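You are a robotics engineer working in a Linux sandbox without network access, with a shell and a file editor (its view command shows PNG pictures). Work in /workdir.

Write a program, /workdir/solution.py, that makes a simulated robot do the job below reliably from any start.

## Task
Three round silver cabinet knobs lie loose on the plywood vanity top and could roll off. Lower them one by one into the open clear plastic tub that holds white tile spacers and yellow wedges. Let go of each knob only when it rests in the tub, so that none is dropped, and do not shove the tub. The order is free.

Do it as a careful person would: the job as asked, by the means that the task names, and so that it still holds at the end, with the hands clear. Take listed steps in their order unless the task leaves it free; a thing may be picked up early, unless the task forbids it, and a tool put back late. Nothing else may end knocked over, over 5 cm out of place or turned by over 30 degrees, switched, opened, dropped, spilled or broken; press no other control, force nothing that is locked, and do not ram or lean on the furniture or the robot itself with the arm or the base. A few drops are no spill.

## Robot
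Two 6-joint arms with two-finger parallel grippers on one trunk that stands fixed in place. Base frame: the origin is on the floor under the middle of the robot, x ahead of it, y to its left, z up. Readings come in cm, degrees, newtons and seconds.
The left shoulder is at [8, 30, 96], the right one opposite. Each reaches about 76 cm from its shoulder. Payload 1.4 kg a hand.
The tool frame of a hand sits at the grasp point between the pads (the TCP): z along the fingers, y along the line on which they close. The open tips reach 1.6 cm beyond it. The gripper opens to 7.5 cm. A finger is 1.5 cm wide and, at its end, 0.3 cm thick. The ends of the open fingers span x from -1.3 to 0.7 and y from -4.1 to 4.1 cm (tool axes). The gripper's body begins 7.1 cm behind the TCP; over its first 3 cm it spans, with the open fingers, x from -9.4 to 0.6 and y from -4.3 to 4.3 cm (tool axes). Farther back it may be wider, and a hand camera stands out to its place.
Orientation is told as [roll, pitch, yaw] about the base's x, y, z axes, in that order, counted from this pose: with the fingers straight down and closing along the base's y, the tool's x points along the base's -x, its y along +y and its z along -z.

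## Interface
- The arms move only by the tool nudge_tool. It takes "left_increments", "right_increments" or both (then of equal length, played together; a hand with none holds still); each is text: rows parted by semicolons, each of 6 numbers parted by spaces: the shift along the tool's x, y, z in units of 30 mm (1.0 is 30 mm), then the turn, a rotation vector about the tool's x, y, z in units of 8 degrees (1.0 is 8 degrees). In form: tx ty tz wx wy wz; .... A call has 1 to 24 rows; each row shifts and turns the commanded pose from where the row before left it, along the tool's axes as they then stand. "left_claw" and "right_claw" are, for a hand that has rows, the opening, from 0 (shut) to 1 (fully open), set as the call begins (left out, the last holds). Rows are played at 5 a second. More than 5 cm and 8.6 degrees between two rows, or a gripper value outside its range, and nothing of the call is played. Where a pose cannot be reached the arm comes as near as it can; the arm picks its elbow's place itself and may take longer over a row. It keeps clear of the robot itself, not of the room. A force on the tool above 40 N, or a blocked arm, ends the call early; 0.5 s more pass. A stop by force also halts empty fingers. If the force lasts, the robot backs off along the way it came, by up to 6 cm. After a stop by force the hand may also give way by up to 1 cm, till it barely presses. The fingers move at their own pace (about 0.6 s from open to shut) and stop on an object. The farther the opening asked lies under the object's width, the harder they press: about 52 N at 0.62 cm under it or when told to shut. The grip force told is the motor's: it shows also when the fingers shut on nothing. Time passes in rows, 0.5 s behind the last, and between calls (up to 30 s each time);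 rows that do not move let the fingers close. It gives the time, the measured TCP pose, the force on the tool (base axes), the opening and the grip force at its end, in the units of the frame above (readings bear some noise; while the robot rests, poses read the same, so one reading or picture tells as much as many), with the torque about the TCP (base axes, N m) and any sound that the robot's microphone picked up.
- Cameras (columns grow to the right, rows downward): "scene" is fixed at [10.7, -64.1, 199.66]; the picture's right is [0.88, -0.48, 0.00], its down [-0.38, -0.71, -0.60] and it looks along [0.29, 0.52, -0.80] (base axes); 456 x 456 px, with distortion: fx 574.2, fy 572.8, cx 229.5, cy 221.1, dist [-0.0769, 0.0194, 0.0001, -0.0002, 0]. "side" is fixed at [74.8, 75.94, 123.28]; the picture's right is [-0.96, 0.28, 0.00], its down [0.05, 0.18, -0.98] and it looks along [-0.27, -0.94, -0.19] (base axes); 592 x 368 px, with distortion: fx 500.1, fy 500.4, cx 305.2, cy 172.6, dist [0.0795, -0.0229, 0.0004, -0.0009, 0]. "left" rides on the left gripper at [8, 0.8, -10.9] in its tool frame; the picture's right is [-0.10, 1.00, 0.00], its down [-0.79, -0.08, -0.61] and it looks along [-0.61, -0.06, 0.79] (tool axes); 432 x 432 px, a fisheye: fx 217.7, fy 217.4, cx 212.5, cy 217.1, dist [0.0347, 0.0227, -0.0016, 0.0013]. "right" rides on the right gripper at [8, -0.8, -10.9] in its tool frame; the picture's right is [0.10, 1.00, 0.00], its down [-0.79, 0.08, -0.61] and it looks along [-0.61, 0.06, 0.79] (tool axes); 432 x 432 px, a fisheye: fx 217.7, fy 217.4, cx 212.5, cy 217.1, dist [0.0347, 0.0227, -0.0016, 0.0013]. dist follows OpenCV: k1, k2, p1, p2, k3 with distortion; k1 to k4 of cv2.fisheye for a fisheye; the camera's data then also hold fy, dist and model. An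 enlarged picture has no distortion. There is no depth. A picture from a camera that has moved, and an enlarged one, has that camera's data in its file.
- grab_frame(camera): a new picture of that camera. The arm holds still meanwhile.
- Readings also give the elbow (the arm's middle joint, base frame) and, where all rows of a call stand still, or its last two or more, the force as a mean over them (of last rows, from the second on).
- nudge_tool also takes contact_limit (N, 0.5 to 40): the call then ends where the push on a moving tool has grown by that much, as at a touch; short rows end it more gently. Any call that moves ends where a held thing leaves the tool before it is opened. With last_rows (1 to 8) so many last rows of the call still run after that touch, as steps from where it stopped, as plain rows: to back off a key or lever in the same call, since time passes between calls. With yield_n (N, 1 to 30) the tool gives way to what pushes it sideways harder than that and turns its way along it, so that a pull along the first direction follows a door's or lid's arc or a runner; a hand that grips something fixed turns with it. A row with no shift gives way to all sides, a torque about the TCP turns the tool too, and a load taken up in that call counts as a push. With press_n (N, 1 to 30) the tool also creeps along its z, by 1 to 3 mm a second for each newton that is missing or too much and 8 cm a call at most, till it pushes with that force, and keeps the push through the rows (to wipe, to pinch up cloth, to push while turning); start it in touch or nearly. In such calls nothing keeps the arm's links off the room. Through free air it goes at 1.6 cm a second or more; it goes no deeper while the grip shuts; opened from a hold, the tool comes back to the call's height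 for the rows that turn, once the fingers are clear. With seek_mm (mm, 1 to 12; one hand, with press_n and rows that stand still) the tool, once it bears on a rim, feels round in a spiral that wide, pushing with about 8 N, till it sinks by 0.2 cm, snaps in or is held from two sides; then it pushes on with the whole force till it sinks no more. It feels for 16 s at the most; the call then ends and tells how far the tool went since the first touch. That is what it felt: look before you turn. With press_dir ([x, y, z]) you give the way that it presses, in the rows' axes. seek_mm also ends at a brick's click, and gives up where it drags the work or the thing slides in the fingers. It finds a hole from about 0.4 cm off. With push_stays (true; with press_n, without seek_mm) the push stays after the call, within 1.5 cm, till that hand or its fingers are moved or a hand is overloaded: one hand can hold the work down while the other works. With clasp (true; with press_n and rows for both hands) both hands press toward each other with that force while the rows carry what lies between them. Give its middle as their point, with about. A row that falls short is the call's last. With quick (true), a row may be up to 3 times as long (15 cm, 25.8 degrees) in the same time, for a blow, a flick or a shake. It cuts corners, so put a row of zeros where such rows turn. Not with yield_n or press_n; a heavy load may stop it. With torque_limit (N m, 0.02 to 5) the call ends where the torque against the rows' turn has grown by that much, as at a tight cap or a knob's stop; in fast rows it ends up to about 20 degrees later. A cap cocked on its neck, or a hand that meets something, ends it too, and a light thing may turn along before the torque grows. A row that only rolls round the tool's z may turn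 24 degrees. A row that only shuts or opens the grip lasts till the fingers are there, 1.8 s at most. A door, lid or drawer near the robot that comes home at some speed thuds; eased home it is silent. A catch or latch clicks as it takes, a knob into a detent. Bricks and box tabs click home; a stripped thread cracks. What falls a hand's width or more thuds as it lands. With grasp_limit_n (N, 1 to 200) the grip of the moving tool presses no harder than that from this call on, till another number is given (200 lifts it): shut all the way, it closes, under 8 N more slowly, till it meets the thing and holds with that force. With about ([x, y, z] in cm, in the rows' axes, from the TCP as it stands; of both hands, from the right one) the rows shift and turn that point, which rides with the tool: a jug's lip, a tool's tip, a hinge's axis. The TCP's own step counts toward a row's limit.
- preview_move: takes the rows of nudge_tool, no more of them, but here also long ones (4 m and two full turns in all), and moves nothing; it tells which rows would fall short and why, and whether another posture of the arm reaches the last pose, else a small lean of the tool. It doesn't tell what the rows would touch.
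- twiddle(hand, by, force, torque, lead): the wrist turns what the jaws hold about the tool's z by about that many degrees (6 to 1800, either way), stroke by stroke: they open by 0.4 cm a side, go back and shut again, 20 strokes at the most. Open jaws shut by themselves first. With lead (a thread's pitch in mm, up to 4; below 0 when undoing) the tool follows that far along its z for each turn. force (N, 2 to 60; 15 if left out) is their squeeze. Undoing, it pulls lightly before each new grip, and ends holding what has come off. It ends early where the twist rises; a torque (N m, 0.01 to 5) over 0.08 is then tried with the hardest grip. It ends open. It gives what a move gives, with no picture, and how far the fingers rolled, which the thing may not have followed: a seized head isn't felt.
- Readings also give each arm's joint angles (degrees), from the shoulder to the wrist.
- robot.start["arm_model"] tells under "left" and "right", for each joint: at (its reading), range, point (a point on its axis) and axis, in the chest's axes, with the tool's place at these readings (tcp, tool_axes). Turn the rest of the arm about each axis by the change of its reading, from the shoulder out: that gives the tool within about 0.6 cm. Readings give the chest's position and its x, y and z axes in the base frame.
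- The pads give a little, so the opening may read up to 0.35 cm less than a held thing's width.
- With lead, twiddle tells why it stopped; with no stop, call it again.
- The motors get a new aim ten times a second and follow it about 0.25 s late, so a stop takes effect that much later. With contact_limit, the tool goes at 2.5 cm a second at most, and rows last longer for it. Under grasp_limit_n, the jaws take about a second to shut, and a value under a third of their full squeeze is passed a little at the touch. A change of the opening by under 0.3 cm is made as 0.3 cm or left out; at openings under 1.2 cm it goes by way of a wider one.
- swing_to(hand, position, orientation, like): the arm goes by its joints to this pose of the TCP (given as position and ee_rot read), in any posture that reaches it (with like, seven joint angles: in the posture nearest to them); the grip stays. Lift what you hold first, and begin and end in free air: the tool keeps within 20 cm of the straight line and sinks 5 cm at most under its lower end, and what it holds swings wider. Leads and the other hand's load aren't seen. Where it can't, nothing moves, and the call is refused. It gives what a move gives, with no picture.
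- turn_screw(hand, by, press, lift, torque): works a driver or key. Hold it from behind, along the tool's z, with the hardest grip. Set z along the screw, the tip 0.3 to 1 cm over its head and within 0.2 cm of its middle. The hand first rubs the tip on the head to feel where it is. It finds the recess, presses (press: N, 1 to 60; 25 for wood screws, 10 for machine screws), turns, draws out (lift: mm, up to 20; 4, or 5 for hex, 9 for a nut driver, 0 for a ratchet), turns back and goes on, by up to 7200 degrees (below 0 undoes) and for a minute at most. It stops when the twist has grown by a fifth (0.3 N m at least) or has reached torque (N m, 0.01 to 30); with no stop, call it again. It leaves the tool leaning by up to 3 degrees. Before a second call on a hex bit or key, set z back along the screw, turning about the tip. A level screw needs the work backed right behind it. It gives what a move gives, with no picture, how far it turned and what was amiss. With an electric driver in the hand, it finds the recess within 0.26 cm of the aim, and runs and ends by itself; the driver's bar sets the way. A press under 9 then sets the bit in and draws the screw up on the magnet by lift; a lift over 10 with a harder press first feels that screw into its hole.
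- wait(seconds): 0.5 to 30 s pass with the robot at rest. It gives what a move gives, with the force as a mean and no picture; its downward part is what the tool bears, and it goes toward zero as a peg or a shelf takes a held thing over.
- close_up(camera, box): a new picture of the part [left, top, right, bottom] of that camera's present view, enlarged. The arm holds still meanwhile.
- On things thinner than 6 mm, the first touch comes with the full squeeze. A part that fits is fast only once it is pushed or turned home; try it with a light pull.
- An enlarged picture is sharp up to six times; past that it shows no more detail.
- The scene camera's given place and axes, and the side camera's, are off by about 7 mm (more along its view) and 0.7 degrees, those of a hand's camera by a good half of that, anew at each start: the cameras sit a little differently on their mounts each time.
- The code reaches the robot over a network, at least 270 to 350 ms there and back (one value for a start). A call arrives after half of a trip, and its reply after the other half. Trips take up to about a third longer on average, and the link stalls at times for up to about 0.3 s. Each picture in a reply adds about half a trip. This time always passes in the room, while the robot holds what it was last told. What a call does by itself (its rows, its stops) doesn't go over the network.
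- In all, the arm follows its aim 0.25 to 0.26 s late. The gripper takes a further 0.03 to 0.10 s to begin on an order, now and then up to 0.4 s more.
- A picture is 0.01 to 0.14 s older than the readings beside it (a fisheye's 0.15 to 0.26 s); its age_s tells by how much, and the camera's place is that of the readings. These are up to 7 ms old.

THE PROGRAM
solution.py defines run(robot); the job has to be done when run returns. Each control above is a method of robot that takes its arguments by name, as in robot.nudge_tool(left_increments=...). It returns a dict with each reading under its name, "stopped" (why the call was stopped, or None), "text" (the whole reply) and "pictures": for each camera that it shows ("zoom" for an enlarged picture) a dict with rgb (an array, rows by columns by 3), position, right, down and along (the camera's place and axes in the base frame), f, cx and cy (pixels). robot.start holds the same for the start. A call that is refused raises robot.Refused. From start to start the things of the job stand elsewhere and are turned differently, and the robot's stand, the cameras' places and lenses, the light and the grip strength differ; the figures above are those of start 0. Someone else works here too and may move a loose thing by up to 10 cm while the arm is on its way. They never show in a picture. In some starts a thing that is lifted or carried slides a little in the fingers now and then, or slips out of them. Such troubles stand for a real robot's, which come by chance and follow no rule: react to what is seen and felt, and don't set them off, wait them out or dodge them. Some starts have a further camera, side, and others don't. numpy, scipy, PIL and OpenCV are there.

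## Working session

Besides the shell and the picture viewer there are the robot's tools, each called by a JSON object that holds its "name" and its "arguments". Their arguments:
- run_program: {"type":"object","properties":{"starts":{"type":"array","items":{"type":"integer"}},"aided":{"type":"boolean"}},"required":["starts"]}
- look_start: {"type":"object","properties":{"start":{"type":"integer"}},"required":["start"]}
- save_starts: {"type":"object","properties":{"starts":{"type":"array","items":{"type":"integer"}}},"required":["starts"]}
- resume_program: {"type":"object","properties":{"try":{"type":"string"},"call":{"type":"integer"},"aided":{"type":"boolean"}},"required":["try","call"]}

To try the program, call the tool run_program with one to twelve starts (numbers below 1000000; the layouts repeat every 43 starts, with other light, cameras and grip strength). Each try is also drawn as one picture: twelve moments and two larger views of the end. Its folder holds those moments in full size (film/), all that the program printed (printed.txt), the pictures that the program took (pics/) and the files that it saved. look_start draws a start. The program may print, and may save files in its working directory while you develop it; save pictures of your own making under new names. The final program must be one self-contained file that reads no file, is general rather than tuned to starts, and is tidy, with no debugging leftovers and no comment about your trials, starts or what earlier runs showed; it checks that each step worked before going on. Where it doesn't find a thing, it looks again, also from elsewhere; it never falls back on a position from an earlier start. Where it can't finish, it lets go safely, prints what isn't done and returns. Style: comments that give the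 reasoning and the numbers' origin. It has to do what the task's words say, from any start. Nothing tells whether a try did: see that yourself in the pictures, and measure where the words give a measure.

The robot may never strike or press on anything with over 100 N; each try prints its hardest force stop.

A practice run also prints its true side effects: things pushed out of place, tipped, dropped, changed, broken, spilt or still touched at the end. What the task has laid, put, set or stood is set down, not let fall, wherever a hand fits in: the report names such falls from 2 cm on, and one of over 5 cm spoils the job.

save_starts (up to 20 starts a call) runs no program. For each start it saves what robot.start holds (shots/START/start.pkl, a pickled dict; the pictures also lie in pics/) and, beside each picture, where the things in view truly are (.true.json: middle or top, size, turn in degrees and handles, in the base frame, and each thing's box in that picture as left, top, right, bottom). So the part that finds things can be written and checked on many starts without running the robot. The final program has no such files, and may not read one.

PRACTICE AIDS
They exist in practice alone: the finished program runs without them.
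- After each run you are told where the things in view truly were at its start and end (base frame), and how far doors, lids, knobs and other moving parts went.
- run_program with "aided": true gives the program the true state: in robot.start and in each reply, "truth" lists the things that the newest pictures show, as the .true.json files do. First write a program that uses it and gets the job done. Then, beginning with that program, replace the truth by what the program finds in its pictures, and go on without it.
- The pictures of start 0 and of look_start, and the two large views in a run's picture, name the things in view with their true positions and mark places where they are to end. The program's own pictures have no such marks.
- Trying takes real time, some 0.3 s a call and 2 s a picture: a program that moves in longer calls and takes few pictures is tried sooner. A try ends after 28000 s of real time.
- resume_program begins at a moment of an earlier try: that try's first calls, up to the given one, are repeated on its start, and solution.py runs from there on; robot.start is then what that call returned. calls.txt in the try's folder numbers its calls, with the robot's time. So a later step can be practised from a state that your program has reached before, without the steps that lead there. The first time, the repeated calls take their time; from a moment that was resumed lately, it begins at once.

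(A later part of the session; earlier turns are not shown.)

```bash
cd /workdir; wc -l src/*.py; cat src/a_head.py src/b_vision.py
```

```text
  150 src/a_head.py
  432 src/b_vision.py
  255 src/c_arm.py
  196 src/d_plan.py
  428 src/e_job.py
   38 src/z_dev.py
 1499 total
"""Lower three loose cabinet knobs, one by one, into the tub of tile spacers and wedges.

The scene camera says roughly where the knobs, the tub and the tall screw box are. A planner picks
the arm, the grip and the spot in the tub that leave the most room. The hand's own camera then
guides the fingers, because it sits on the hand and so shares the arm's errors. A knob is let go
only after the arm has stalled on it inside the tub.

Units: cm and degrees, in the robot's base frame.
"""

import copy
import itertools
import math
from collections import namedtuple

import cv2
import numpy as np
from scipy.ndimage import maximum_filter
from scipy.sparse.csgraph import dijkstra
from scipy.spatial.transform import Rotation

UP = np.array([0.0, 0.0, 1.0])
DOWN = np.diag([-1.0, 1.0, -1.0])  # the tool's axes at ee_rot = 0
TIP = np.array([0.7, 0.0, 1.6])  # from the TCP to between the fingers' lowest corners: a hand's pose is told there
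WIDEST = 7.5  # the gripper's full opening

KNOB_COUNT = 3
TOP = 89.6  # height of the vanity; the hand camera corrects the arm's idea of it at every knob
WORK_AREA = ((30.0, 80.0), (-45.0, 55.0))  # x and y of the part of the top that the arms can reach

# The things' measured shapes. A knob is a turned part: (radius, height) from its face to its stem.
KNOB_PROFILE = np.array([(1.35, 0), (1.58, 0.4), (1.38, 0.8), (0.595, 1.2), (0.595, 2.2), (0.79, 2.5)])
KNOB_MIDDLE = np.array([0.0, 0.0, 0.9])
KNOB_RIM = np.array([0.0, 0.0, 0.4])  # the middle of its widest ring
KNOB_WIDTH = 3.16
KNOB_SLANTS = (0, 110.6, 180)  # of its axis when it rests on its face, on its side and on its stem
KNOB_RADIUS = 1.65  # of a ball about its middle that stands in for it as an obstacle
TUB_HALF = np.array([6.5, 7.25])  # inside the rim; x runs along the wedges
TUB_HEIGHT = 7.8
TUB_LIP = 0.8  # width of the lip, wall included
TUB_DRAFT = 0.08  # the walls lean out by so much per cm
TUB_CORNER = 1.7  # radius
SPACER_TOP = 1.9  # the wedges lie on the spacers, this high over the vanity
WEDGE_HALF = np.array([4.5, 0.95])
WEDGE_ENDS = (0.25, 1.4)  # thickness at the thin and at the thick end
WEDGES = ((-0.45, -4.82, 0), (0.37, -2.4, 178), (0.0, 0.0, -2), (-0.37, 2.4, 180), (-0.25, 4.8, 1))  # x, y, turn
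BOX_HALF = np.array([5.2, 4.3])  # the screw box's green lid
BOX_HEIGHT = 17.3


# ---------------------------------------------------------------------------------------- geometry


def unit(v):
    return v / np.linalg.norm(v, axis=-1, keepdims=True)


def dot(a, b):
    return np.sum(a * b, axis=-1)


def turned(order, *angles):
    """Rotation matrices for turns about the named moving axes; the angles may be arrays."""
    angles = np.stack(np.broadcast_arrays(*angles), axis=-1)
    rotations = Rotation.from_euler(order, angles.reshape(-1, len(order)), degrees=True)
    return rotations.as_matrix().reshape(angles.shape[:-1] + (3, 3))


def spun(rotation_vector):
    return Rotation.from_rotvec(rotation_vector).as_matrix()


def aimed(heading, tilt):
    """A hand's axes when its fingers lean from straight down by the tilt, towards the heading."""
    return turned("ZY", heading, -tilt) @ DOWN


def limited(v, length):
    return v * min(1.0, length / (np.linalg.norm(v) + 1e-9))


def bearing(v):
    return math.degrees(math.atan2(v[1], v[0]))


def combinations(*values):
    """Every combination of the values, as one flat array for each argument."""
    return [a.ravel() for a in np.meshgrid(*values, indexing="ij")]


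def rounded_rectangle(xy, half, radius):
    """Signed distance from a rectangle with round corners; negative inside."""
    d = np.abs(xy) - (half - radius)
    x, y = d[..., 0], d[..., 1]
    return np.hypot(np.maximum(x, 0), np.maximum(y, 0)) + np.minimum(np.maximum(x, y), 0) - radius


class Pose:
    """A place and the axes there, as columns; or a whole array of them."""

    def __init__(self, at, axes):
        self.at, self.axes = np.asarray(at, float), np.asarray(axes, float)

    @staticmethod
    def standing(x, y, turn=0.0):
        return Pose([x, y, TOP], turned("Z", turn))

    @staticmethod
    def stack(poses):
        return Pose([p.at for p in poses], [p.axes for p in poses])

    def __len__(self):
        return len(self.at)

    def __getitem__(self, index):
        return Pose(self.at[index], self.axes[index])

    def __matmul__(self, other):
        return Pose(self.at + (self.axes @ other.at[..., None])[..., 0], self.axes @ other.axes)

    def inverse(self):
        return Pose(-self.at @ self.axes, self.axes.T)

    def moved(self, shift):
        return Pose(self.at + shift, self.axes)

    def turned_about(self, pivot, rotation):
        return Pose(pivot + rotation @ (self.at - pivot), rotation @ self.axes)

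    def place(self, points):
        """Own coordinates to outer ones."""
        if np.ndim(points) == 1:
            return self.at + self.axes @ points
        return self.at[..., None, :] + points @ np.swapaxes(self.axes, -1, -2)

    def local(self, points):
        """Outer coordinates to own ones."""
        return (points - self.at) @ self.axes

    def towards(self, other, share):
        turn = Rotation.from_matrix(other.axes @ np.swapaxes(self.axes, -1, -2)).as_rotvec()
        return Pose(self.at + share * (other.at - self.at), spun(share * turn) @ self.axes)

    def angle_to(self, other):
        return np.degrees(np.arccos(np.clip((np.sum(self.axes * other.axes, axis=(-2, -1)) - 1) / 2, -1, 1)))

    def line_to(self, other, step, turn_step):
        """Evenly spaced poses from this one to the other, both included."""
        count = max(np.linalg.norm(other.at - self.at) / step, self.angle_to(other) / turn_step, 1)
        return self.towards(other, np.linspace(0, 1, math.ceil(count) + 1)[:, None])


# ---------------------------------------------------------------------------------------- pictures


class View:
    """A camera at a pose, with the picture that it took there."""

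    def __init__(self, picture, pose=None):
        self.picture = picture
        self.rgb = np.asarray(picture["rgb"], np.float32)
        self.size = np.array(self.rgb.shape[1::-1])
        axes = np.transpose([picture[name] for name in ("right", "down", "along")])
        self.pose = pose or Pose(picture["position"], Rotation.from_matrix(axes).as_matrix())
        self.focal = np.array([picture["f"], picture.get("fy", picture["f"])])
        self.centre = np.array([picture["cx"], picture["cy"]])
        self.fisheye = picture.get("model") == "fisheye"
        # Only the radial terms count: the tangential ones move no pixel by a tenth of its width.
        dist = picture.get("dist")
        self.dist = [0] * 4 if dist is None else list(dist[:4]) if self.fisheye else [dist[0], dist[1], dist[4], 0]

    def stretch(self, radius):
        return np.polyval(self.dist[::-1] + [1], np.minimum(radius, 1.5) ** 2)

    def project(self, points):
        c = self.pose.local(points)
        aside = np.hypot(c[..., 0], c[..., 1]) + 1e-9
        radius = np.arctan2(aside, c[..., 2]) if self.fisheye else aside / np.maximum(c[..., 2], 1e-3)
        return self.centre + self.focal * c[..., :2] * (radius * self.stretch(radius) / aside)[..., None]

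    def rays(self, pixels):
        d = (pixels - self.centre) / self.focal
        seen = radius = np.linalg.norm(d, axis=-1) + 1e-9
        for _ in range(8):
            radius = seen / self.stretch(radius)
        angle = radius if self.fisheye else np.arctan(radius)
        ray = np.concatenate([d * (np.sin(angle) / seen)[..., None], np.cos(angle)[..., None]], axis=-1)
        return ray @ self.pose.axes.T

    def shows(self, pixels):
        inside = np.all((pixels > 2) & (pixels < self.size - 3), axis=-1)
        if self.fisheye:  # its corners are black
            inside &= np.linalg.norm(pixels - self.centre, axis=-1) < 1.12 * self.focal[0]
        return inside

    def scale(self, point):
        """Pixels per cm at that point."""
        across = 0.5 * unit(np.cross(point - self.pose.at, self.pose.axes[:, 1]))
        return float(np.linalg.norm(self.project(point + across) - self.project(point - across)))

    def tints(self):
        """Redness, warmth and light. As logarithms of ratios the first two ignore shade and exposure."""
        r, g, b = np.moveaxis(np.log(cv2.GaussianBlur(self.rgb, (0, 0), 0.6) + 10), -1, 0)
        return r - g, g - b, g

    def yellow(self):
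        # Before scaling: wood -0.15, white 0, the cloth 0.4, wedges 1.1 and about 0.5 where they shine.
        redness, warmth, _ = self.tints()
        return np.clip((warmth - 1.5 * redness - 0.1) / 0.9, 0, 1) * np.clip((redness + 0.1) / 0.1, 0, 1)

    def green(self):
        # The lid has a redness of -0.1 to -0.35 and a warmth of 0.4; blue things have less warmth.
        redness, warmth, _ = self.tints()
        return np.clip(np.minimum(0.02 - redness, warmth - 0.05) / 0.15, 0, 1)

    def from_above(self, image, level):
        """The image laid out on a level over the work area, and which of its cells are in view."""
        pixels = self.project(np.dstack([GRID, np.full(GRID.shape[:2], level)]))
        seen = self.shows(pixels)
        return sample(image, np.where(seen[..., None], pixels, -5)), seen


CELL = 0.25
GRID = np.stack(np.meshgrid(*[np.arange(low, high, CELL) for low, high in WORK_AREA], indexing="ij"), axis=-1)


def sample(image, pixels):
    maps = pixels.astype(np.float32).reshape(-1, pixels.shape[-2], 2)
    return cv2.remap(image, maps, None, cv2.INTER_LINEAR).reshape(pixels.shape[:-1] + image.shape[2:])


def contrast(plan, stencil, turn=0.0):
    """For each cell: the plan's mean over a stencil's inside, less its mean over the surround."""
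    span = np.arange(-9, 9.01, CELL)
    xy = np.stack(np.meshgrid(span, span, indexing="ij"), axis=-1) @ turned("Z", turn)[:2, :2]
    inside, around = stencil(xy)
    kernel = inside / inside.sum() - around / around.sum()
    return cv2.filter2D(plan, -1, kernel, borderType=cv2.BORDER_CONSTANT)


def best_match(plan, stencil):
    """Where, and turned how, a stencil that is alike after half a turn fits best; and how well."""
    turns = np.arange(0, 180, 5)
    scores = np.array([contrast(plan, stencil, turn) for turn in turns])
    k, i, j = np.unravel_index(scores.argmax(), scores.shape)
    return Pose.standing(*GRID[i, j], turns[k]), scores.max()


class Edges:
    """How sharply an image changes across a given direction, softly limited to 0..1.

    With one channel the image has to fall in that direction; with more, any change counts."""

    def __init__(self, image, blur, weak):
        image = cv2.GaussianBlur(np.atleast_3d(image), (0, 0), blur)
        self.slopes = [np.atleast_3d(cv2.Sobel(image, -1, *order, scale=blur / 8)) for order in ((1, 0), (0, 1))]
        self.weak = weak

    def across(self, pixels, normals):
        """The change across the direction, and the change along the edge."""
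        gx, gy = (sample(slope, pixels) for slope in self.slopes)
        nx, ny = normals[..., :1].astype(np.float32), normals[..., 1:].astype(np.float32)
        across, along = gx * nx + gy * ny, gx * ny - gy * nx
        if across.shape[-1] == 1:
            return np.maximum(-across[..., 0], 0), np.abs(along[..., 0])
        return np.linalg.norm(across, axis=-1), np.linalg.norm(along, axis=-1)


class Shape:
    """A rigid thing that is found by laying its outline on a picture's edges."""

    middle = np.zeros(3)
    weak = 1.0  # an edge of this slope counts half

    def __init__(self, view):
        self.view = view
        self.image = self.feature()

    def feature(self):
        """The image in which the thing has edges."""
        raise NotImplementedError

    def outline(self, eye):
        """Edge points seen from that eye and their tangents, in own coordinates."""
        raise NotImplementedError

    def drawn(self, pose):
        """The outline's points in the room and in the picture, and its normals in the picture."""
        points, tangents = self.outline(pose.local(self.view.pose.at))
        pixels = self.view.project(pose.place(points))
        along = unit(self.view.project(pose.place(points + 0.02 * tangents)) - pixels)
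        return pose.place(points), pixels, np.c_[-along[:, 1], along[:, 0]]

    def agreement(self, edges, pixels, normals):
        """0 to 1 for each point of an outline: whether it lies on an edge that runs its way."""
        across, along = edges.across(pixels, normals)
        return np.maximum(across - along, 0) / (across + self.weak)

    def score(self, pose):
        """The agreement in the outline's weakest directions; a straight edge or a corner lacks some."""
        _, pixels, normals = self.drawn(pose)
        edges = Edges(self.image, max(1.0, 0.05 * self.view.scale(pose.place(self.middle))), self.weak)
        sectors = (np.degrees(np.arctan2(normals[:, 1], normals[:, 0])) // 30 % 6).astype(int)
        sums = np.bincount(sectors, self.agreement(edges, pixels, normals), 6)
        return float(np.sort(sums / np.maximum(np.bincount(sectors, minlength=6), 1))[:3].mean())

    def search(self, poses, reach, ranges=(1.0,)):
        """The best of the poses after sliding each across the view by up to reach, at several ranges."""
        eye = self.view.pose.at
        scale = self.view.scale(poses[0].place(self.middle))
        edges = Edges(self.image, max(1.0, 0.06 * scale), self.weak)
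        steps = np.arange(-reach * scale, reach * scale, max(1.0, 0.07 * scale))
        shifts = np.stack(combinations(steps, steps), axis=-1)
        best_score, best = -1.0, None
        for pose in poses:
            for share in ranges:
                middle = eye + share * (pose.place(self.middle) - eye)
                trial = pose.moved(middle - pose.place(self.middle))
                _, pixels, normals = self.drawn(trial)
                scores = self.agreement(edges, pixels + shifts[:, None], normals).mean(axis=1)
                if scores.max() > best_score:
                    ray = self.view.rays(self.view.project(middle) + shifts[scores.argmax()])
                    best_score, best = scores.max(), trial.moved(eye + ray * np.linalg.norm(middle - eye) - middle)
        return best

    def fit(self, pose, reaches, shift, tilt, turn):
        """Refine the pose on edges that lie within ever shorter reach of the outline.

        shift, tilt and turn say how far the given pose may be off. Also gives the share of the
        outline in view that ends on an edge."""
        scale = self.view.scale(pose.place(self.middle))
        # Neighbouring points share their errors, so each counts as if it were 0.15 cm off.
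        prior = np.diag((0.15 * scale / np.r_[[shift] * 3, np.radians([tilt, tilt, turn])]) ** 2)
        total = np.zeros(6)
        for reach in reaches:
            span = max(1.5, reach * scale)
            edges = Edges(self.image, max(0.8, 0.025 * scale, 0.15 * span), self.weak)
            points, pixels, normals = self.drawn(pose)
            steps = np.linspace(-span, span, 25)
            slope, _ = edges.across(pixels[:, None] + steps[:, None] * normals[:, None], normals[:, None])
            peak = np.argmax(slope * np.exp(-((steps / span) ** 2)), axis=1)
            crest = (np.abs(steps - steps[peak, None]) <= max(1.0, span / 11)) * slope**4 + 1e-15
            offsets = crest @ steps / crest.sum(axis=1)
            strength = slope[np.arange(len(peak)), peak]
            strength = strength / (strength + self.weak) * self.view.shows(pixels)

            middle = pose.place(self.middle)
            motions = list(np.eye(3)) + [np.cross(axis, points - middle) for axis in pose.axes.T]
            jacobian = np.transpose([dot(self.view.project(points + m / 1e3) - pixels, normals) * 1e3 for m in motions])
            step = np.zeros(6)
            for tolerance in (0.5, 0.5, 0.25, 0.25, 0.25):
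                weights = strength / (1 + ((offsets - jacobian @ step) / max(0.5, tolerance * span)) ** 2)
                weighted = jacobian.T * weights
                step = np.linalg.solve(weighted @ jacobian + prior, weighted @ offsets - prior @ total)
            total += step
            pose = pose.turned_about(middle, spun(pose.axes @ step[3:])).moved(step[:3])
        on_edge = np.abs(offsets - jacobian @ step) < max(0.8, 0.5 * span)
        return pose, float(np.mean(strength * on_edge) / max(self.view.shows(pixels).mean(), 0.6))


class KnobShape(Shape):
    middle = KNOB_MIDDLE
    weak = 2.0

    def feature(self):
        # The metal mirrors its surroundings, so neither the colour nor the sign of an edge is known.
        return cv2.cvtColor(self.view.rgb / 255, cv2.COLOR_RGB2Lab) * np.float32([1, 1.5, 1.5])

    def outline(self, eye):
        sight = unit(eye - self.middle)
        profile = np.vstack([(0, 0), KNOB_PROFILE, (0, KNOB_PROFILE[-1, 1])])
        facets = np.diff(profile, axis=0)
        facing = math.atan2(sight[1], sight[0])
        points, tangents = [], []
        for k, (radius, height) in enumerate(KNOB_PROFILE):
            angle = facing + 0.05 + np.linspace(-np.pi, np.pi, int(20 * radius) + 8, endpoint=False)
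            out = np.c_[np.cos(angle), np.sin(angle), 0 * angle]
            below, above = (dz * out @ sight - dr * sight[2] > 0 for dr, dz in facets[k : k + 2])
            # Rings 2 and 4 are soft bends, which show only as part of the silhouette.
            shown = below ^ above if k in (2, 4) else below | above
            points.append(radius * out[shown] + height * UP)
            tangents.append(np.cross(UP, out[shown]))
        for start, (dr, dz) in zip(KNOB_PROFILE[1:-1], facets[2:-1]):
            cosine = dr * sight[2] / (dz * math.hypot(*sight[:2]) + 1e-9)
            if abs(cosine) < 0.95:
                count = int(math.hypot(dr, dz) / 0.18)
                radius, height = (start + np.outer((np.arange(count) + 0.5) / count, (dr, dz))).T
                for angle in facing + np.array([1, -1]) * math.acos(cosine):
                    out = np.array([math.cos(angle), math.sin(angle), 0])
                    points.append(np.outer(radius, out) + np.outer(height, UP))
                    tangents.append(np.tile(unit(dr * out + dz * UP), (count, 1)))
        points, tangents = np.vstack(points), np.vstack(tangents)
        ray = points[:, None] + np.arange(0.1, 3.5, 0.1)[:, None] * sight
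        solid = np.interp(ray[..., 2], KNOB_PROFILE[:, 1], KNOB_PROFILE[:, 0], left=0, right=0)
        clear = np.all(np.hypot(ray[..., 0], ray[..., 1]) > solid - 0.02, axis=1)
        return points[clear], tangents[clear]


class FingerShape(Shape):
    """The last 2 cm of the wide open fingers, in the hand's frame."""

    middle = np.array([-0.7, 0.0, -1.0])
    weak = 0.15

    def feature(self):
        return -np.log(self.view.rgb.max(axis=2) + 12)

    def outline(self, eye):
        lines = [((-1.12, 0, 0), (-2.5, 0, -1.55), 10), ((0.16, 0.57, -2), (0, 0.3, 0), 10), ((0, 0.23, 0), (0, 0.12, 0), 6)]
        points, tangents = [], []
        for side in (1, -1):
            for start, end, count in lines:
                start, end = ((np.array(p) + [0, WIDEST / 2, 0]) * [1, side, 1] for p in (start, end))
                points.append(start + np.outer((np.arange(count) + 0.5) / count, end - start))
                tangents.append(np.tile(side * unit(end - start), (count, 1)))
        return np.vstack(points), np.vstack(tangents)


def wedge_poses():
    return [Pose([x, y, SPACER_TOP], turned("Z", turn)) for x, y, turn in WEDGES]


def wedge_thickness(x):
    return np.interp(x, [-WEDGE_HALF[0], WEDGE_HALF[0]], WEDGE_ENDS)


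def fill_height(points):
    """The height of the tub's contents under the points, all in the tub's frame."""
    height = np.full(points.shape[:-1], SPACER_TOP)
    for wedge in wedge_poses():
        local = wedge.local(points)
        height += np.all(np.abs(local[..., :2]) < WEDGE_HALF, axis=-1) * wedge_thickness(local[..., 0])
    return height


class TubShape(Shape):
    """The clear tub hardly shows, so it is found by the silhouette of the yellow wedges in it."""

    middle = np.array([0.0, 0.0, SPACER_TOP + 0.7])
    weak = 0.06

    def feature(self):
        return self.view.yellow()

    @staticmethod
    def stencil(xy):
        block = rounded_rectangle(xy, np.array([4.5, 5.75]), 0)
        stripes = np.abs((xy[..., 1] + 1.2) % 2.4 - 1.2) < WEDGE_HALF[1]
        return (block < 0) & stripes, ((block > 0.4) & (block < 2.2)) | ((block < 0) & ~stripes)

    @staticmethod
    def covered(eye, points):
        """Whether the rays from the eye through the points meet a wedge."""
        slope = (WEDGE_ENDS[1] - WEDGE_ENDS[0]) / (2 * WEDGE_HALF[0])
        faces = np.array([(1, 0, 0), (-1, 0, 0), (0, 1, 0), (0, -1, 0), (0, 0, -1), (-slope, 0, 1)])
        levels = np.r_[np.repeat(WEDGE_HALF, 2), 0, np.mean(WEDGE_ENDS)]
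        hit = np.zeros(len(points), bool)
        for wedge in wedge_poses():
            closing = (points - eye) @ wedge.axes @ faces.T + 1e-12
            crossing = (levels - faces @ wedge.local(eye)) / closing
            hit |= np.where(closing < 0, crossing, 0).max(axis=1) < np.where(closing > 0, crossing, np.inf).min(axis=1)
        return hit

    def outline(self, eye):
        top = np.array([(-1, -1), (1, -1), (1, 1), (-1, 1)]) * WEDGE_HALF
        corners = np.r_[np.c_[top, np.zeros(4)], np.c_[top, wedge_thickness(top[:, 0])]]
        pairs = [pair for k in range(4) for pair in ((k, (k + 1) % 4), (4 + k, 4 + (k + 1) % 4), (k, 4 + k))]
        points, tangents = [], []
        for wedge in wedge_poses():
            for start, end in wedge.place(corners)[np.array(pairs)]:
                # The short ends alone fix the place along the wedges, so they get more points per cm.
                count = min(14, int(np.linalg.norm(end - start) / 0.3))
                points.append(start + np.outer((np.arange(count) + 0.5) / max(count, 1), end - start))
                tangents.append(np.tile(unit(end - start), (count, 1)))
        points, tangents = np.vstack(points), np.vstack(tangents)
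        aside = unit(np.cross(points - eye, tangents))
        left, right = (self.covered(eye, points + s * 0.03 * aside) for s in (1, -1))
        # Gaps under 0.2 cm wide blur away.
        outward = np.where(right, 1, -1)[:, None]
        keep = (left ^ right) & ~self.covered(eye, points + 0.2 * outward * aside)
        return points[keep], (outward * tangents)[keep]


def stands(thing):
    return thing.axes[2, 2] > 0.5


def resting(seen):
    """The nearest pose in which a thing rests on the vanity: upright, or a knob that has toppled."""
    if stands(seen):
        return Pose.standing(*seen.at[:2], bearing(seen.axes[:, 0]))
    slant = min(KNOB_SLANTS[1:], key=lambda slant: abs(math.cos(math.radians(slant)) - seen.axes[2, 2]))
    return toppled(seen, bearing(seen.axes[:, 2]), slant)


def toppled(knob, heading, slant):
    """The knob turned about its middle, and set on the vanity."""
    axes = turned("ZY", heading, slant)
    knob = Pose(knob.place(KNOB_MIDDLE) - axes @ KNOB_MIDDLE, axes)
    return knob.moved(UP * (TOP - lowest_point(knob)))


def lowest_point(knobs):
    """The height of the lowest point of knobs in any attitude."""
    upright = knobs.axes[..., 2, 2, None]
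    rings = KNOB_PROFILE[:, 1] * upright - KNOB_PROFILE[:, 0] * np.sqrt(np.maximum(1 - upright**2, 0))
    return knobs.at[..., 2] + rings.min(axis=-1)


def on_vanity(view, seen, middle):
    """A far thing's range is better told by the vanity's height than by its size in the picture."""
    ray = seen.place(middle) - view.pose.at
    return resting(seen.moved(ray * (resting(seen).place(middle) - seen.place(middle))[2] / ray[2]))


def match_knob(view, guesses, reach, ranges=(1.0,)):
    """The knob within reach of one of the guesses in a close-up, and the quality of the match."""
    shape = KnobShape(view)
    fits = []
    # The search is coarse in range, so a guess that is already good may end better without it.
    for start in (shape.search(guesses, reach, ranges), guesses[0]):
        knob, _ = shape.fit(start, (0.3, 0.2, 0.12, 0.08, 0.08), shift=1, tilt=6, turn=0.01)
        fits.append((knob, shape.score(knob)))
    return max(fits, key=lambda fit: fit[1])


def attitudes(knob):
    """A knob at the same place on the vanity, in all the ways that it can rest."""
    on_face, on_side, on_stem = KNOB_SLANTS
    ways = [(0, on_face), (0, on_stem)] + [(heading, on_side) for heading in range(0, 360, 20)]
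    return [toppled(knob, *way) for way in ways]


def match_tub(view, guesses, tilt):
    """The tub near one of the guesses, and the quality of the match."""
    shape = TubShape(view)
    fits = [shape.fit(pose, (1.2, 0.8, 0.5, 0.3, 0.2, 0.15), shift=2, tilt=tilt, turn=10) for pose in guesses]
    fits.append(shape.fit(guesses[0], (0.4, 0.3, 0.2, 0.15), shift=2, tilt=tilt, turn=10))
    return max(fits, key=lambda fit: fit[1])


def guess_tub(view, known):
    """The tub roughly, by its block of wedges, in each quarter turn that is near the one known."""
    plan, _ = view.from_above(view.yellow(), TOP + TubShape.middle[2])
    tub, score = best_match(plan, TubShape.stencil)
    if score < 0.2:  # the wedges score 0.3 to 0.75, the yellow cloth up to 0.13
        return []
    turns = [tub @ Pose(np.zeros(3), turned("Z", turn)) for turn in (0, 90, 180, 270)]
    return [tub for tub in turns if known is None or tub.angle_to(known) <= 91]


def find_box(view):
    """The screw box, by the green frame of its lid."""

    def stencil(xy):
        d = rounded_rectangle(xy, BOX_HALF, 0)
        return (d < 0) & (d > -0.9), ((d > 1) & (d < 2.5)) | ((d < -1.8) & (d > -3))

    plan, _ = view.from_above(view.green(), TOP + BOX_HEIGHT - 0.3)
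    return best_match(plan, stencil)


def knob_candidates(view):
    """Places where a knob-sized blob differs from the wood around it, likeliest first."""

    def stencil(xy):
        r = np.linalg.norm(xy, axis=-1)
        return r < 1.4, (r > 2.3) & (r < 3.3)

    plan, seen = view.from_above(np.dstack(view.tints()), TOP + KNOB_MIDDLE[2])
    redness, warmth, light = np.moveaxis(plan, -1, 0)
    wood = np.float32((redness > 0.2) & (warmth > 0.15) & (warmth < 0.7) & (light > 4.3))
    nearby = cv2.GaussianBlur(wood, (0, 0), 3 / CELL)
    ground = cv2.GaussianBlur(plan * wood[..., None], (0, 0), 3 / CELL) / (nearby[..., None] + 1e-6)
    # The metal is about 0.2 less tinted than the wood, or darker.
    odd = np.clip(np.linalg.norm(np.maximum(ground - plan, 0) / np.float32([0.2, 0.2, 0.8]), axis=-1), 0, 1)
    # Its highlights tell a knob from the corner of a big, evenly dark or white thing.
    window = (int(2 / CELL),) * 2
    sparkle = np.sqrt(np.maximum(cv2.blur(light**2, window) - cv2.blur(light, window) ** 2, 0))
    score = contrast(odd, stencil) * np.clip(sparkle / 0.35, 0.3, 1) * (nearby > 0.2) * seen
    peaks = (score == maximum_filter(score, int(3 / CELL))) & (score > 0.2)
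    return [Pose.standing(x, y) for x, y in GRID[peaks][np.argsort(-score[peaks])]]
```

```bash
cd /workdir; cat src/c_arm.py src/z_dev.py
```

```text
# ---------------------------------------------------------------------------------------- arms

GRIP_FORCE = 14  # N; ample for a knob of under 1 N, while a hard squeeze would shoot it off the pads
SCENE_DOUBT = 3.5  # the scene camera's 7 mm and 0.7 degrees, some 130 cm away, plus the arm's own error
ARM_DOUBT = 1.5  # how far the arm's error changes from one posture to another
JOINT_MARGIN = 4  # degrees kept from the joints' stops
REACH_MARGIN = 0.5  # kept from full stretch, for the corrections that are still to come


class Setback(Exception):
    """A step did not work out; the job goes on from a fresh look."""


class Linkage:
    """An arm's joints in closed form: a turret, three hinges in one plane, a sideways swing and a roll."""

    JOINTS = [0, 1, 3, 4, 5, 6]  # the third of the seven that are told never moves

    def __init__(self, model, chest):
        axis, point = np.array(model["axis"]), np.array(model["point"]) + chest
        hand = Pose(chest + model["tcp"], np.transpose(model["tool_axes"])) @ Pose(TIP, np.eye(3))
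        wrist = point[6] + axis[6] * ((point[5] - point[6]) @ axis[6])
        ahead = np.cross(axis[1], UP)
        self.base = point[0]
        self.shoulder = (point[1] - self.base) @ ahead, point[1][2]
        self.lengths = np.linalg.norm(np.diff([point[1], point[3], point[4], wrist], axis=0), axis=1)
        self.wrist = hand.local(wrist)
        self.limits = np.array(model["range"])[self.JOINTS].T + [[JOINT_MARGIN], [-JOINT_MARGIN]]
        swing_sign = -(axis[5] @ ahead) * (hand.axes[:, 0] @ ahead)
        self.signs = np.sign([axis[0] @ UP, 1, 1, 1, swing_sign, axis[6] @ hand.axes[:, 2]])
        self.zero = np.zeros(6)
        self.zero = np.array(model["at"])[self.JOINTS] - self.solve(Pose.stack([hand]))[0][0]

    def solve(self, hands):
        """For each pose: the joint angles, the reach to spare, and points along the forearm and wrist."""
        wrist = hands.place(self.wrist)
        x, y, z = np.moveaxis(hands.axes, -1, 0)
        ahead = unit((wrist - self.base) * [1, 1, 0])
        across = np.cross(UP, ahead)

        def along(pitch):
            return ahead * np.sin(pitch)[:, None] + UP * np.cos(pitch)[:, None]

        upper, fore, last = self.lengths
        pitch = np.arctan2(dot(z, ahead), z[:, 2]) % (2 * np.pi)
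        link = along(pitch)
        hinge = wrist - last * link
        out, up = dot(hinge - self.base, ahead) - self.shoulder[0], hinge[:, 2] - self.shoulder[1]
        span = np.hypot(out, up)
        bend = np.arccos(np.clip((span**2 - upper**2 - fore**2) / (2 * upper * fore), -1, 1))
        lift = np.arctan2(out, up) - np.arctan2(fore * np.sin(bend), upper + fore * np.cos(bend))
        swing_axis = np.cross(across, link)
        swing = np.arcsin(np.clip(dot(z, across), -1, 1))
        roll = np.arctan2(-dot(y, swing_axis), dot(x, swing_axis))
        angles = np.c_[np.arctan2(ahead[:, 1], ahead[:, 0]), lift, bend, pitch - lift - bend, swing, roll]
        points = [hinge - back * along(lift + bend) for back in (0, 4, 8, 12, 16)]
        points += [wrist - 4 * link, wrist - 6 * swing_axis, wrist - 6 * swing_axis - 3 * link]
        return np.degrees(angles) * self.signs + self.zero, upper + fore - span, np.stack(points, axis=1)

    def within_stretch(self, hands):
        """The poses, leaning by up to 4 degrees more where the arm would else be too short."""
        axes = hands.axes.copy()
        for _ in range(8):
            short = self.solve(Pose(hands.at, axes))[1] < 0.15
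            axes[short] = axes[short] @ turned("Y", -0.5)
        return Pose(hands.at, axes)


def hand_balls(opening, held=None):
    """The hand and its load as rows of x, y, z and radius, from the robot's description and pictures."""
    z = np.linspace(0, -8.7, 13)
    near = np.interp(-z, [0, 2.9, 6.1, 8.7], [0, 0.25, 0.9, -0.1])
    far = np.interp(-z, [0, 4.1, 6.6], [-1.12, -4.9, -9.7])
    inner = np.full_like(z, opening / 2)
    outer = inner + np.interp(-z, [0, 2, 6.6], [0.3, 0.57, 2.2])
    edges = ((near, inner), (near, outer), (far, outer))
    fingers = [np.c_[x, side * y, z, 0 * z] for side in (1, -1) for x, y in edges]
    corners = list(itertools.product([-0.1], [-4.3, 0, 4.3], [-8.7, -9.7, -10.7, -11.7], [0]))
    body = list(itertools.product([-8.7, -5.2, -1.7], [-2.9, 0, 2.9], [-10.2], [1.6]))
    motor = [(-5.1, 0, z, 3) for z in (-12.6, -15.1, -17.6)]
    camera = [(x, 0, -13.7, 0.8) for x in (-0.7, 0.8, 2.3, 3.8, 5.3)] + [(7.7, y, -12.9, 1.6) for y in (-0.8, 0.8)]
    load = [] if held is None else [[*held.place(KNOB_MIDDLE), KNOB_RADIUS]]
    return np.vstack(fingers + [corners, body, motor, camera] + load)


class Camera:
    """One of the robot's cameras, as it stands."""

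    def __init__(self, robot, name):
        self.robot, self.name = robot, name
        self.lens = robot.start["pictures"][name]

    def view_of(self, picture):
        return View(picture)

    def whole_view(self):
        return View(self.lens)

    def look(self):
        return self.view_of(self.robot.grab_frame(camera=self.name)["pictures"][self.name])

    def close_up(self, point, radius):
        """An enlarged picture of what lies within the radius of the point."""
        view = self.whole_view()
        half = min(radius * view.scale(point), view.size.min() / 2 - 1)
        middle = np.clip(view.project(point), half, view.size - half)
        box = [int(edge) for edge in (*(middle - half), *(middle + half))]
        return self.view_of(self.robot.close_up(camera=self.name, box=box)["pictures"]["zoom"])


class Arm(Camera):
    """An arm with its hand camera. Its poses are the motors' readings, corrected by what it has seen."""

    def __init__(self, robot, name):
        super().__init__(robot, name)
        self.linkage = Linkage(robot.start["arm_model"][name], np.array(robot.start["chest position"]))
        self.offset, self.twist, self.doubt = np.zeros(3), np.eye(3), SCENE_DOUBT
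        self.read(robot.start)
        self.command = self.reading
        self.told_mount = self.mount = self.reading.inverse() @ View(self.lens).pose
        self.held = None  # the pose in the hand of the knob that it grips
        # Parked, the hand is drawn back from the vanity and aside, out of the scene camera's way.
        heading = math.copysign(28, self.linkage.base[1])
        self.home = self.outstretched(heading, 22, 6.5, 5)

    def outstretched(self, heading, length, height, tilt):
        x, y, _ = self.linkage.base + turned("Z", heading) @ [length, 0, 0]
        return Pose([x, y, TOP + height], aimed(heading, tilt))

    def read(self, reply):
        axes = Rotation.from_euler("xyz", reply[f"{self.name}_ee_rot"], degrees=True).as_matrix() @ DOWN
        self.reading = Pose(reply[f"{self.name}_position"] + axes @ TIP, axes)
        self.width = reply[f"{self.name}_gripper_width"]

    @property
    def hand(self):
        return Pose(self.reading.at + self.offset, self.reading.axes @ self.twist)

    @property
    def lead(self):
        """How far the command runs ahead of the soft joints."""
        return self.command.at - self.reading.at

    def as_read(self, hands):
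        return Pose(hands.at - self.offset, hands.axes @ self.twist.T)

    def reaches(self, hands, margin=REACH_MARGIN):
        angles, spare, _ = self.linkage.solve(self.as_read(hands))
        low, high = self.linkage.limits
        return (spare > margin) & np.all((angles > low) & (angles < high), axis=1)

    def above(self, hands, lift):
        """The poses lifted, and leaning as much more as it takes to keep them in reach."""
        lifted = Pose(hands.at + np.outer(lift, UP), hands.axes.copy())
        for _ in range(12):
            short = ~self.reaches(lifted)
            lifted.axes[short] = lifted.axes[short] @ turned("Y", -2.5)
        return lifted

    def balls(self, hands, shape):
        """Middles and radii of balls that cover the hand, given as its shape, and the forearm."""
        links = self.linkage.solve(self.as_read(hands))[2] + self.offset
        return np.hstack([hands.place(shape[:, :3]), links]), np.r_[shape[:, 3], [4.0] * links.shape[1]]

    def play(self, rows, **options):
        text = "; ".join(" ".join(f"{value:.5f}" for value in row) for row in rows)
        try:
            reply = self.robot.nudge_tool(**{f"{self.name}_increments": text}, **options)
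        except self.robot.Refused as refusal:
            self.command = self.reading
            raise Setback(f"a move of the {self.name} arm was refused: {refusal}") from refusal
        self.read(reply)
        cut_short = reply["stopped"] or ("out of reach" in reply["text"] and "out of reach")
        if cut_short:
            self.command = self.reading
        # A knob is 1.6 cm wide at the least, and the pads give 0.35.
        if self.held is not None and (self.width < 0.9 or "left the tool" in str(cut_short)):
            self.held = None
            raise Setback("a knob slipped out of the fingers")
        if cut_short:
            raise Setback(f"the {self.name} arm stopped: {cut_short}")

    def drive(self, command, step):
        """Lead the command along a line, a step and 4 degrees a row."""
        line = self.linkage.within_stretch(self.command.line_to(command, step, 4))
        tcp = Pose.stack([self.command, *line[1:]]) @ Pose(-TIP, np.eye(3))
        back = np.swapaxes(tcp.axes[:-1], 1, 2)
        shifts = (back @ np.diff(tcp.at, axis=0)[..., None])[..., 0]
        turns = Rotation.from_matrix(back @ tcp.axes[1:]).as_rotvec(degrees=True)
        self.command = line[-1]
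        for rows in np.array_split(np.c_[shifts / 3, turns / 8], math.ceil(len(turns) / 24)):
            self.play(rows)

    def move(self, hand, step=1.0):
        """The command keeps its lead: upwards against the sag, and on short ways against friction too."""
        short = np.linalg.norm((hand.at - self.hand.at)[:2]) < 3
        self.drive(self.as_read(hand).moved(np.r_[short * self.lead[:2], max(self.lead[2], 0)]), step)

    def shift(self, change):
        self.drive(self.command.moved(change), 0.5)

    def settle(self, point, tolerance):
        """The soft joints stop short of the command, so lead it on until the hand is at the point."""
        for _ in range(5):
            error = point - self.hand.at
            # More than 2.5 cm of lead is no longer friction and sag: something is in the way.
            if np.linalg.norm(error) < tolerance or np.linalg.norm(self.lead + 0.8 * error) > 2.5:
                break
            self.shift(0.8 * error)

    def open(self, width):
        self.held = None
        self.play(np.zeros((2, 6)), **{f"{self.name}_claw": min(width / WIDEST, 1.0)})

    def shut(self):
        self.play(np.zeros((3, 6)), grasp_limit_n=GRIP_FORCE, **{f"{self.name}_claw": 0.0})

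    def view_of(self, picture):
        self.reading = View(picture).pose @ self.told_mount.inverse()
        return View(picture, self.hand @ self.mount)

    def whole_view(self):
        return View(self.lens, self.hand @ self.mount)

    def find_fingers(self):
        """Measure the camera's place against the open fingertips; it is told up to 2 cm wrong."""
        shape = FingerShape(self.close_up(self.hand.place(FingerShape.middle), 5.5))
        fingers = shape.search([self.hand], 1.4, np.arange(0.88, 1.13, 0.02))
        fingers, quality = shape.fit(fingers, (0.15, 0.1, 0.08), shift=1, tilt=0.01, turn=0.01)
        if quality < 0.4:  # 0.6 with all edges in sight, 0.15 by chance
            return False
        self.mount = fingers.inverse() @ shape.view.pose
        return True

    def learn(self, seen, expected=None):
        """Correct the hand's pose by a thing that rests on the vanity, and give the thing's own pose.

        The thing's height tells the hand's. If it stands, its slant tells the hand's slant. If it is
        expected at a place, the difference is put down to the hand, as far as that is in doubt; but
        a much greater one means that the thing has been moved."""
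        if stands(seen):
            upright = spun(0.8 * np.cross(seen.axes[:, 2], UP))  # a part of it is the fit's own noise
            seen = seen.turned_about(self.hand.at, upright)
            self.twist = self.reading.axes.T @ upright @ self.hand.axes
        thing = resting(seen)
        change = UP * (thing.at - seen.at)
        if expected is not None:
            aside = (expected.place(KNOB_MIDDLE) - thing.place(KNOB_MIDDLE)) * [1, 1, 0]
            if np.linalg.norm(aside) < self.doubt + 1:
                aside = limited(aside, self.doubt)
                thing, change, self.doubt = thing.moved(aside), change + aside, 0.0
        self.offset = self.offset + change
        return thing


import pickle as _pickle, traceback as _tb, time as _time, builtins as _bi
np.set_printoptions(precision=2, suppress=True, linewidth=200)
_LOG = []
_TXT = open("notes.txt", "w")
def _say(*a): _bi.print(*a, file=_TXT, flush=True)
def print(*a): _say(">>", *a); _bi.print(*a)
def _fmt(a):
    if isinstance(a, Pose):
        z = a.axes[:, 2]
        if z[2] > 0.9: return "<%s yaw%.0f ax%s>" % (a.at, bearing(a.axes[:, 0]), np.degrees(z[:2]).round(1))
        return "<%s h%.0f t%.1f>" % (a.at, bearing(z), math.degrees(math.acos(np.clip(-z[2], -1, 1))))
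    if isinstance(a, (float, np.floating)): return "%.2f" % a
    return str(a)
def note(*args):
    _LOG.append(("note", args[0], [(a.at.copy(), a.axes.copy()) if isinstance(a, Pose) else a for a in args[1:]]))
    _say("   ", *map(_fmt, args))
class _Spy:
    def __init__(self, robot):
        self._r, self.start, self.Refused, self.n = robot, robot.start, robot.Refused, 0
        _LOG.append(("start", {}, robot.start))
    def __getattr__(self, name):
        def call(**kw):
            r = getattr(self._r, name)(**kw); self.n += 1
            _LOG.append((name, kw, r))
            if r.get("pictures") and "truth" in r:
                _say("#%d" % self.n, kw.get("camera"), [(t["name"][:3], t["centre"], t.get("tilt") if "knob" in t["name"] else t.get("yaw")) for t in r["truth"] if "knob" in t["name"] or "tub" in t["name"]])
            elif r.get("pictures"): _say("#%d" % self.n, kw.get("camera"))
            odd = [l for l in r["text"].split("\n") if not l.startswith(("left_", "right_", "chest", "clock")) and l.strip()]
            if name == "nudge_tool" and (odd or r.get("stopped")): _say("#%d" % self.n, "TEXT", r.get("clock"), r.get("stopped"), odd)
            return r
        return call
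_run = run
def run(robot):
    try: _run(_Spy(robot))
    except Exception: print("CRASH", _tb.format_exc())
    finally: _pickle.dump(_LOG, open("log.pkl", "wb"))
```

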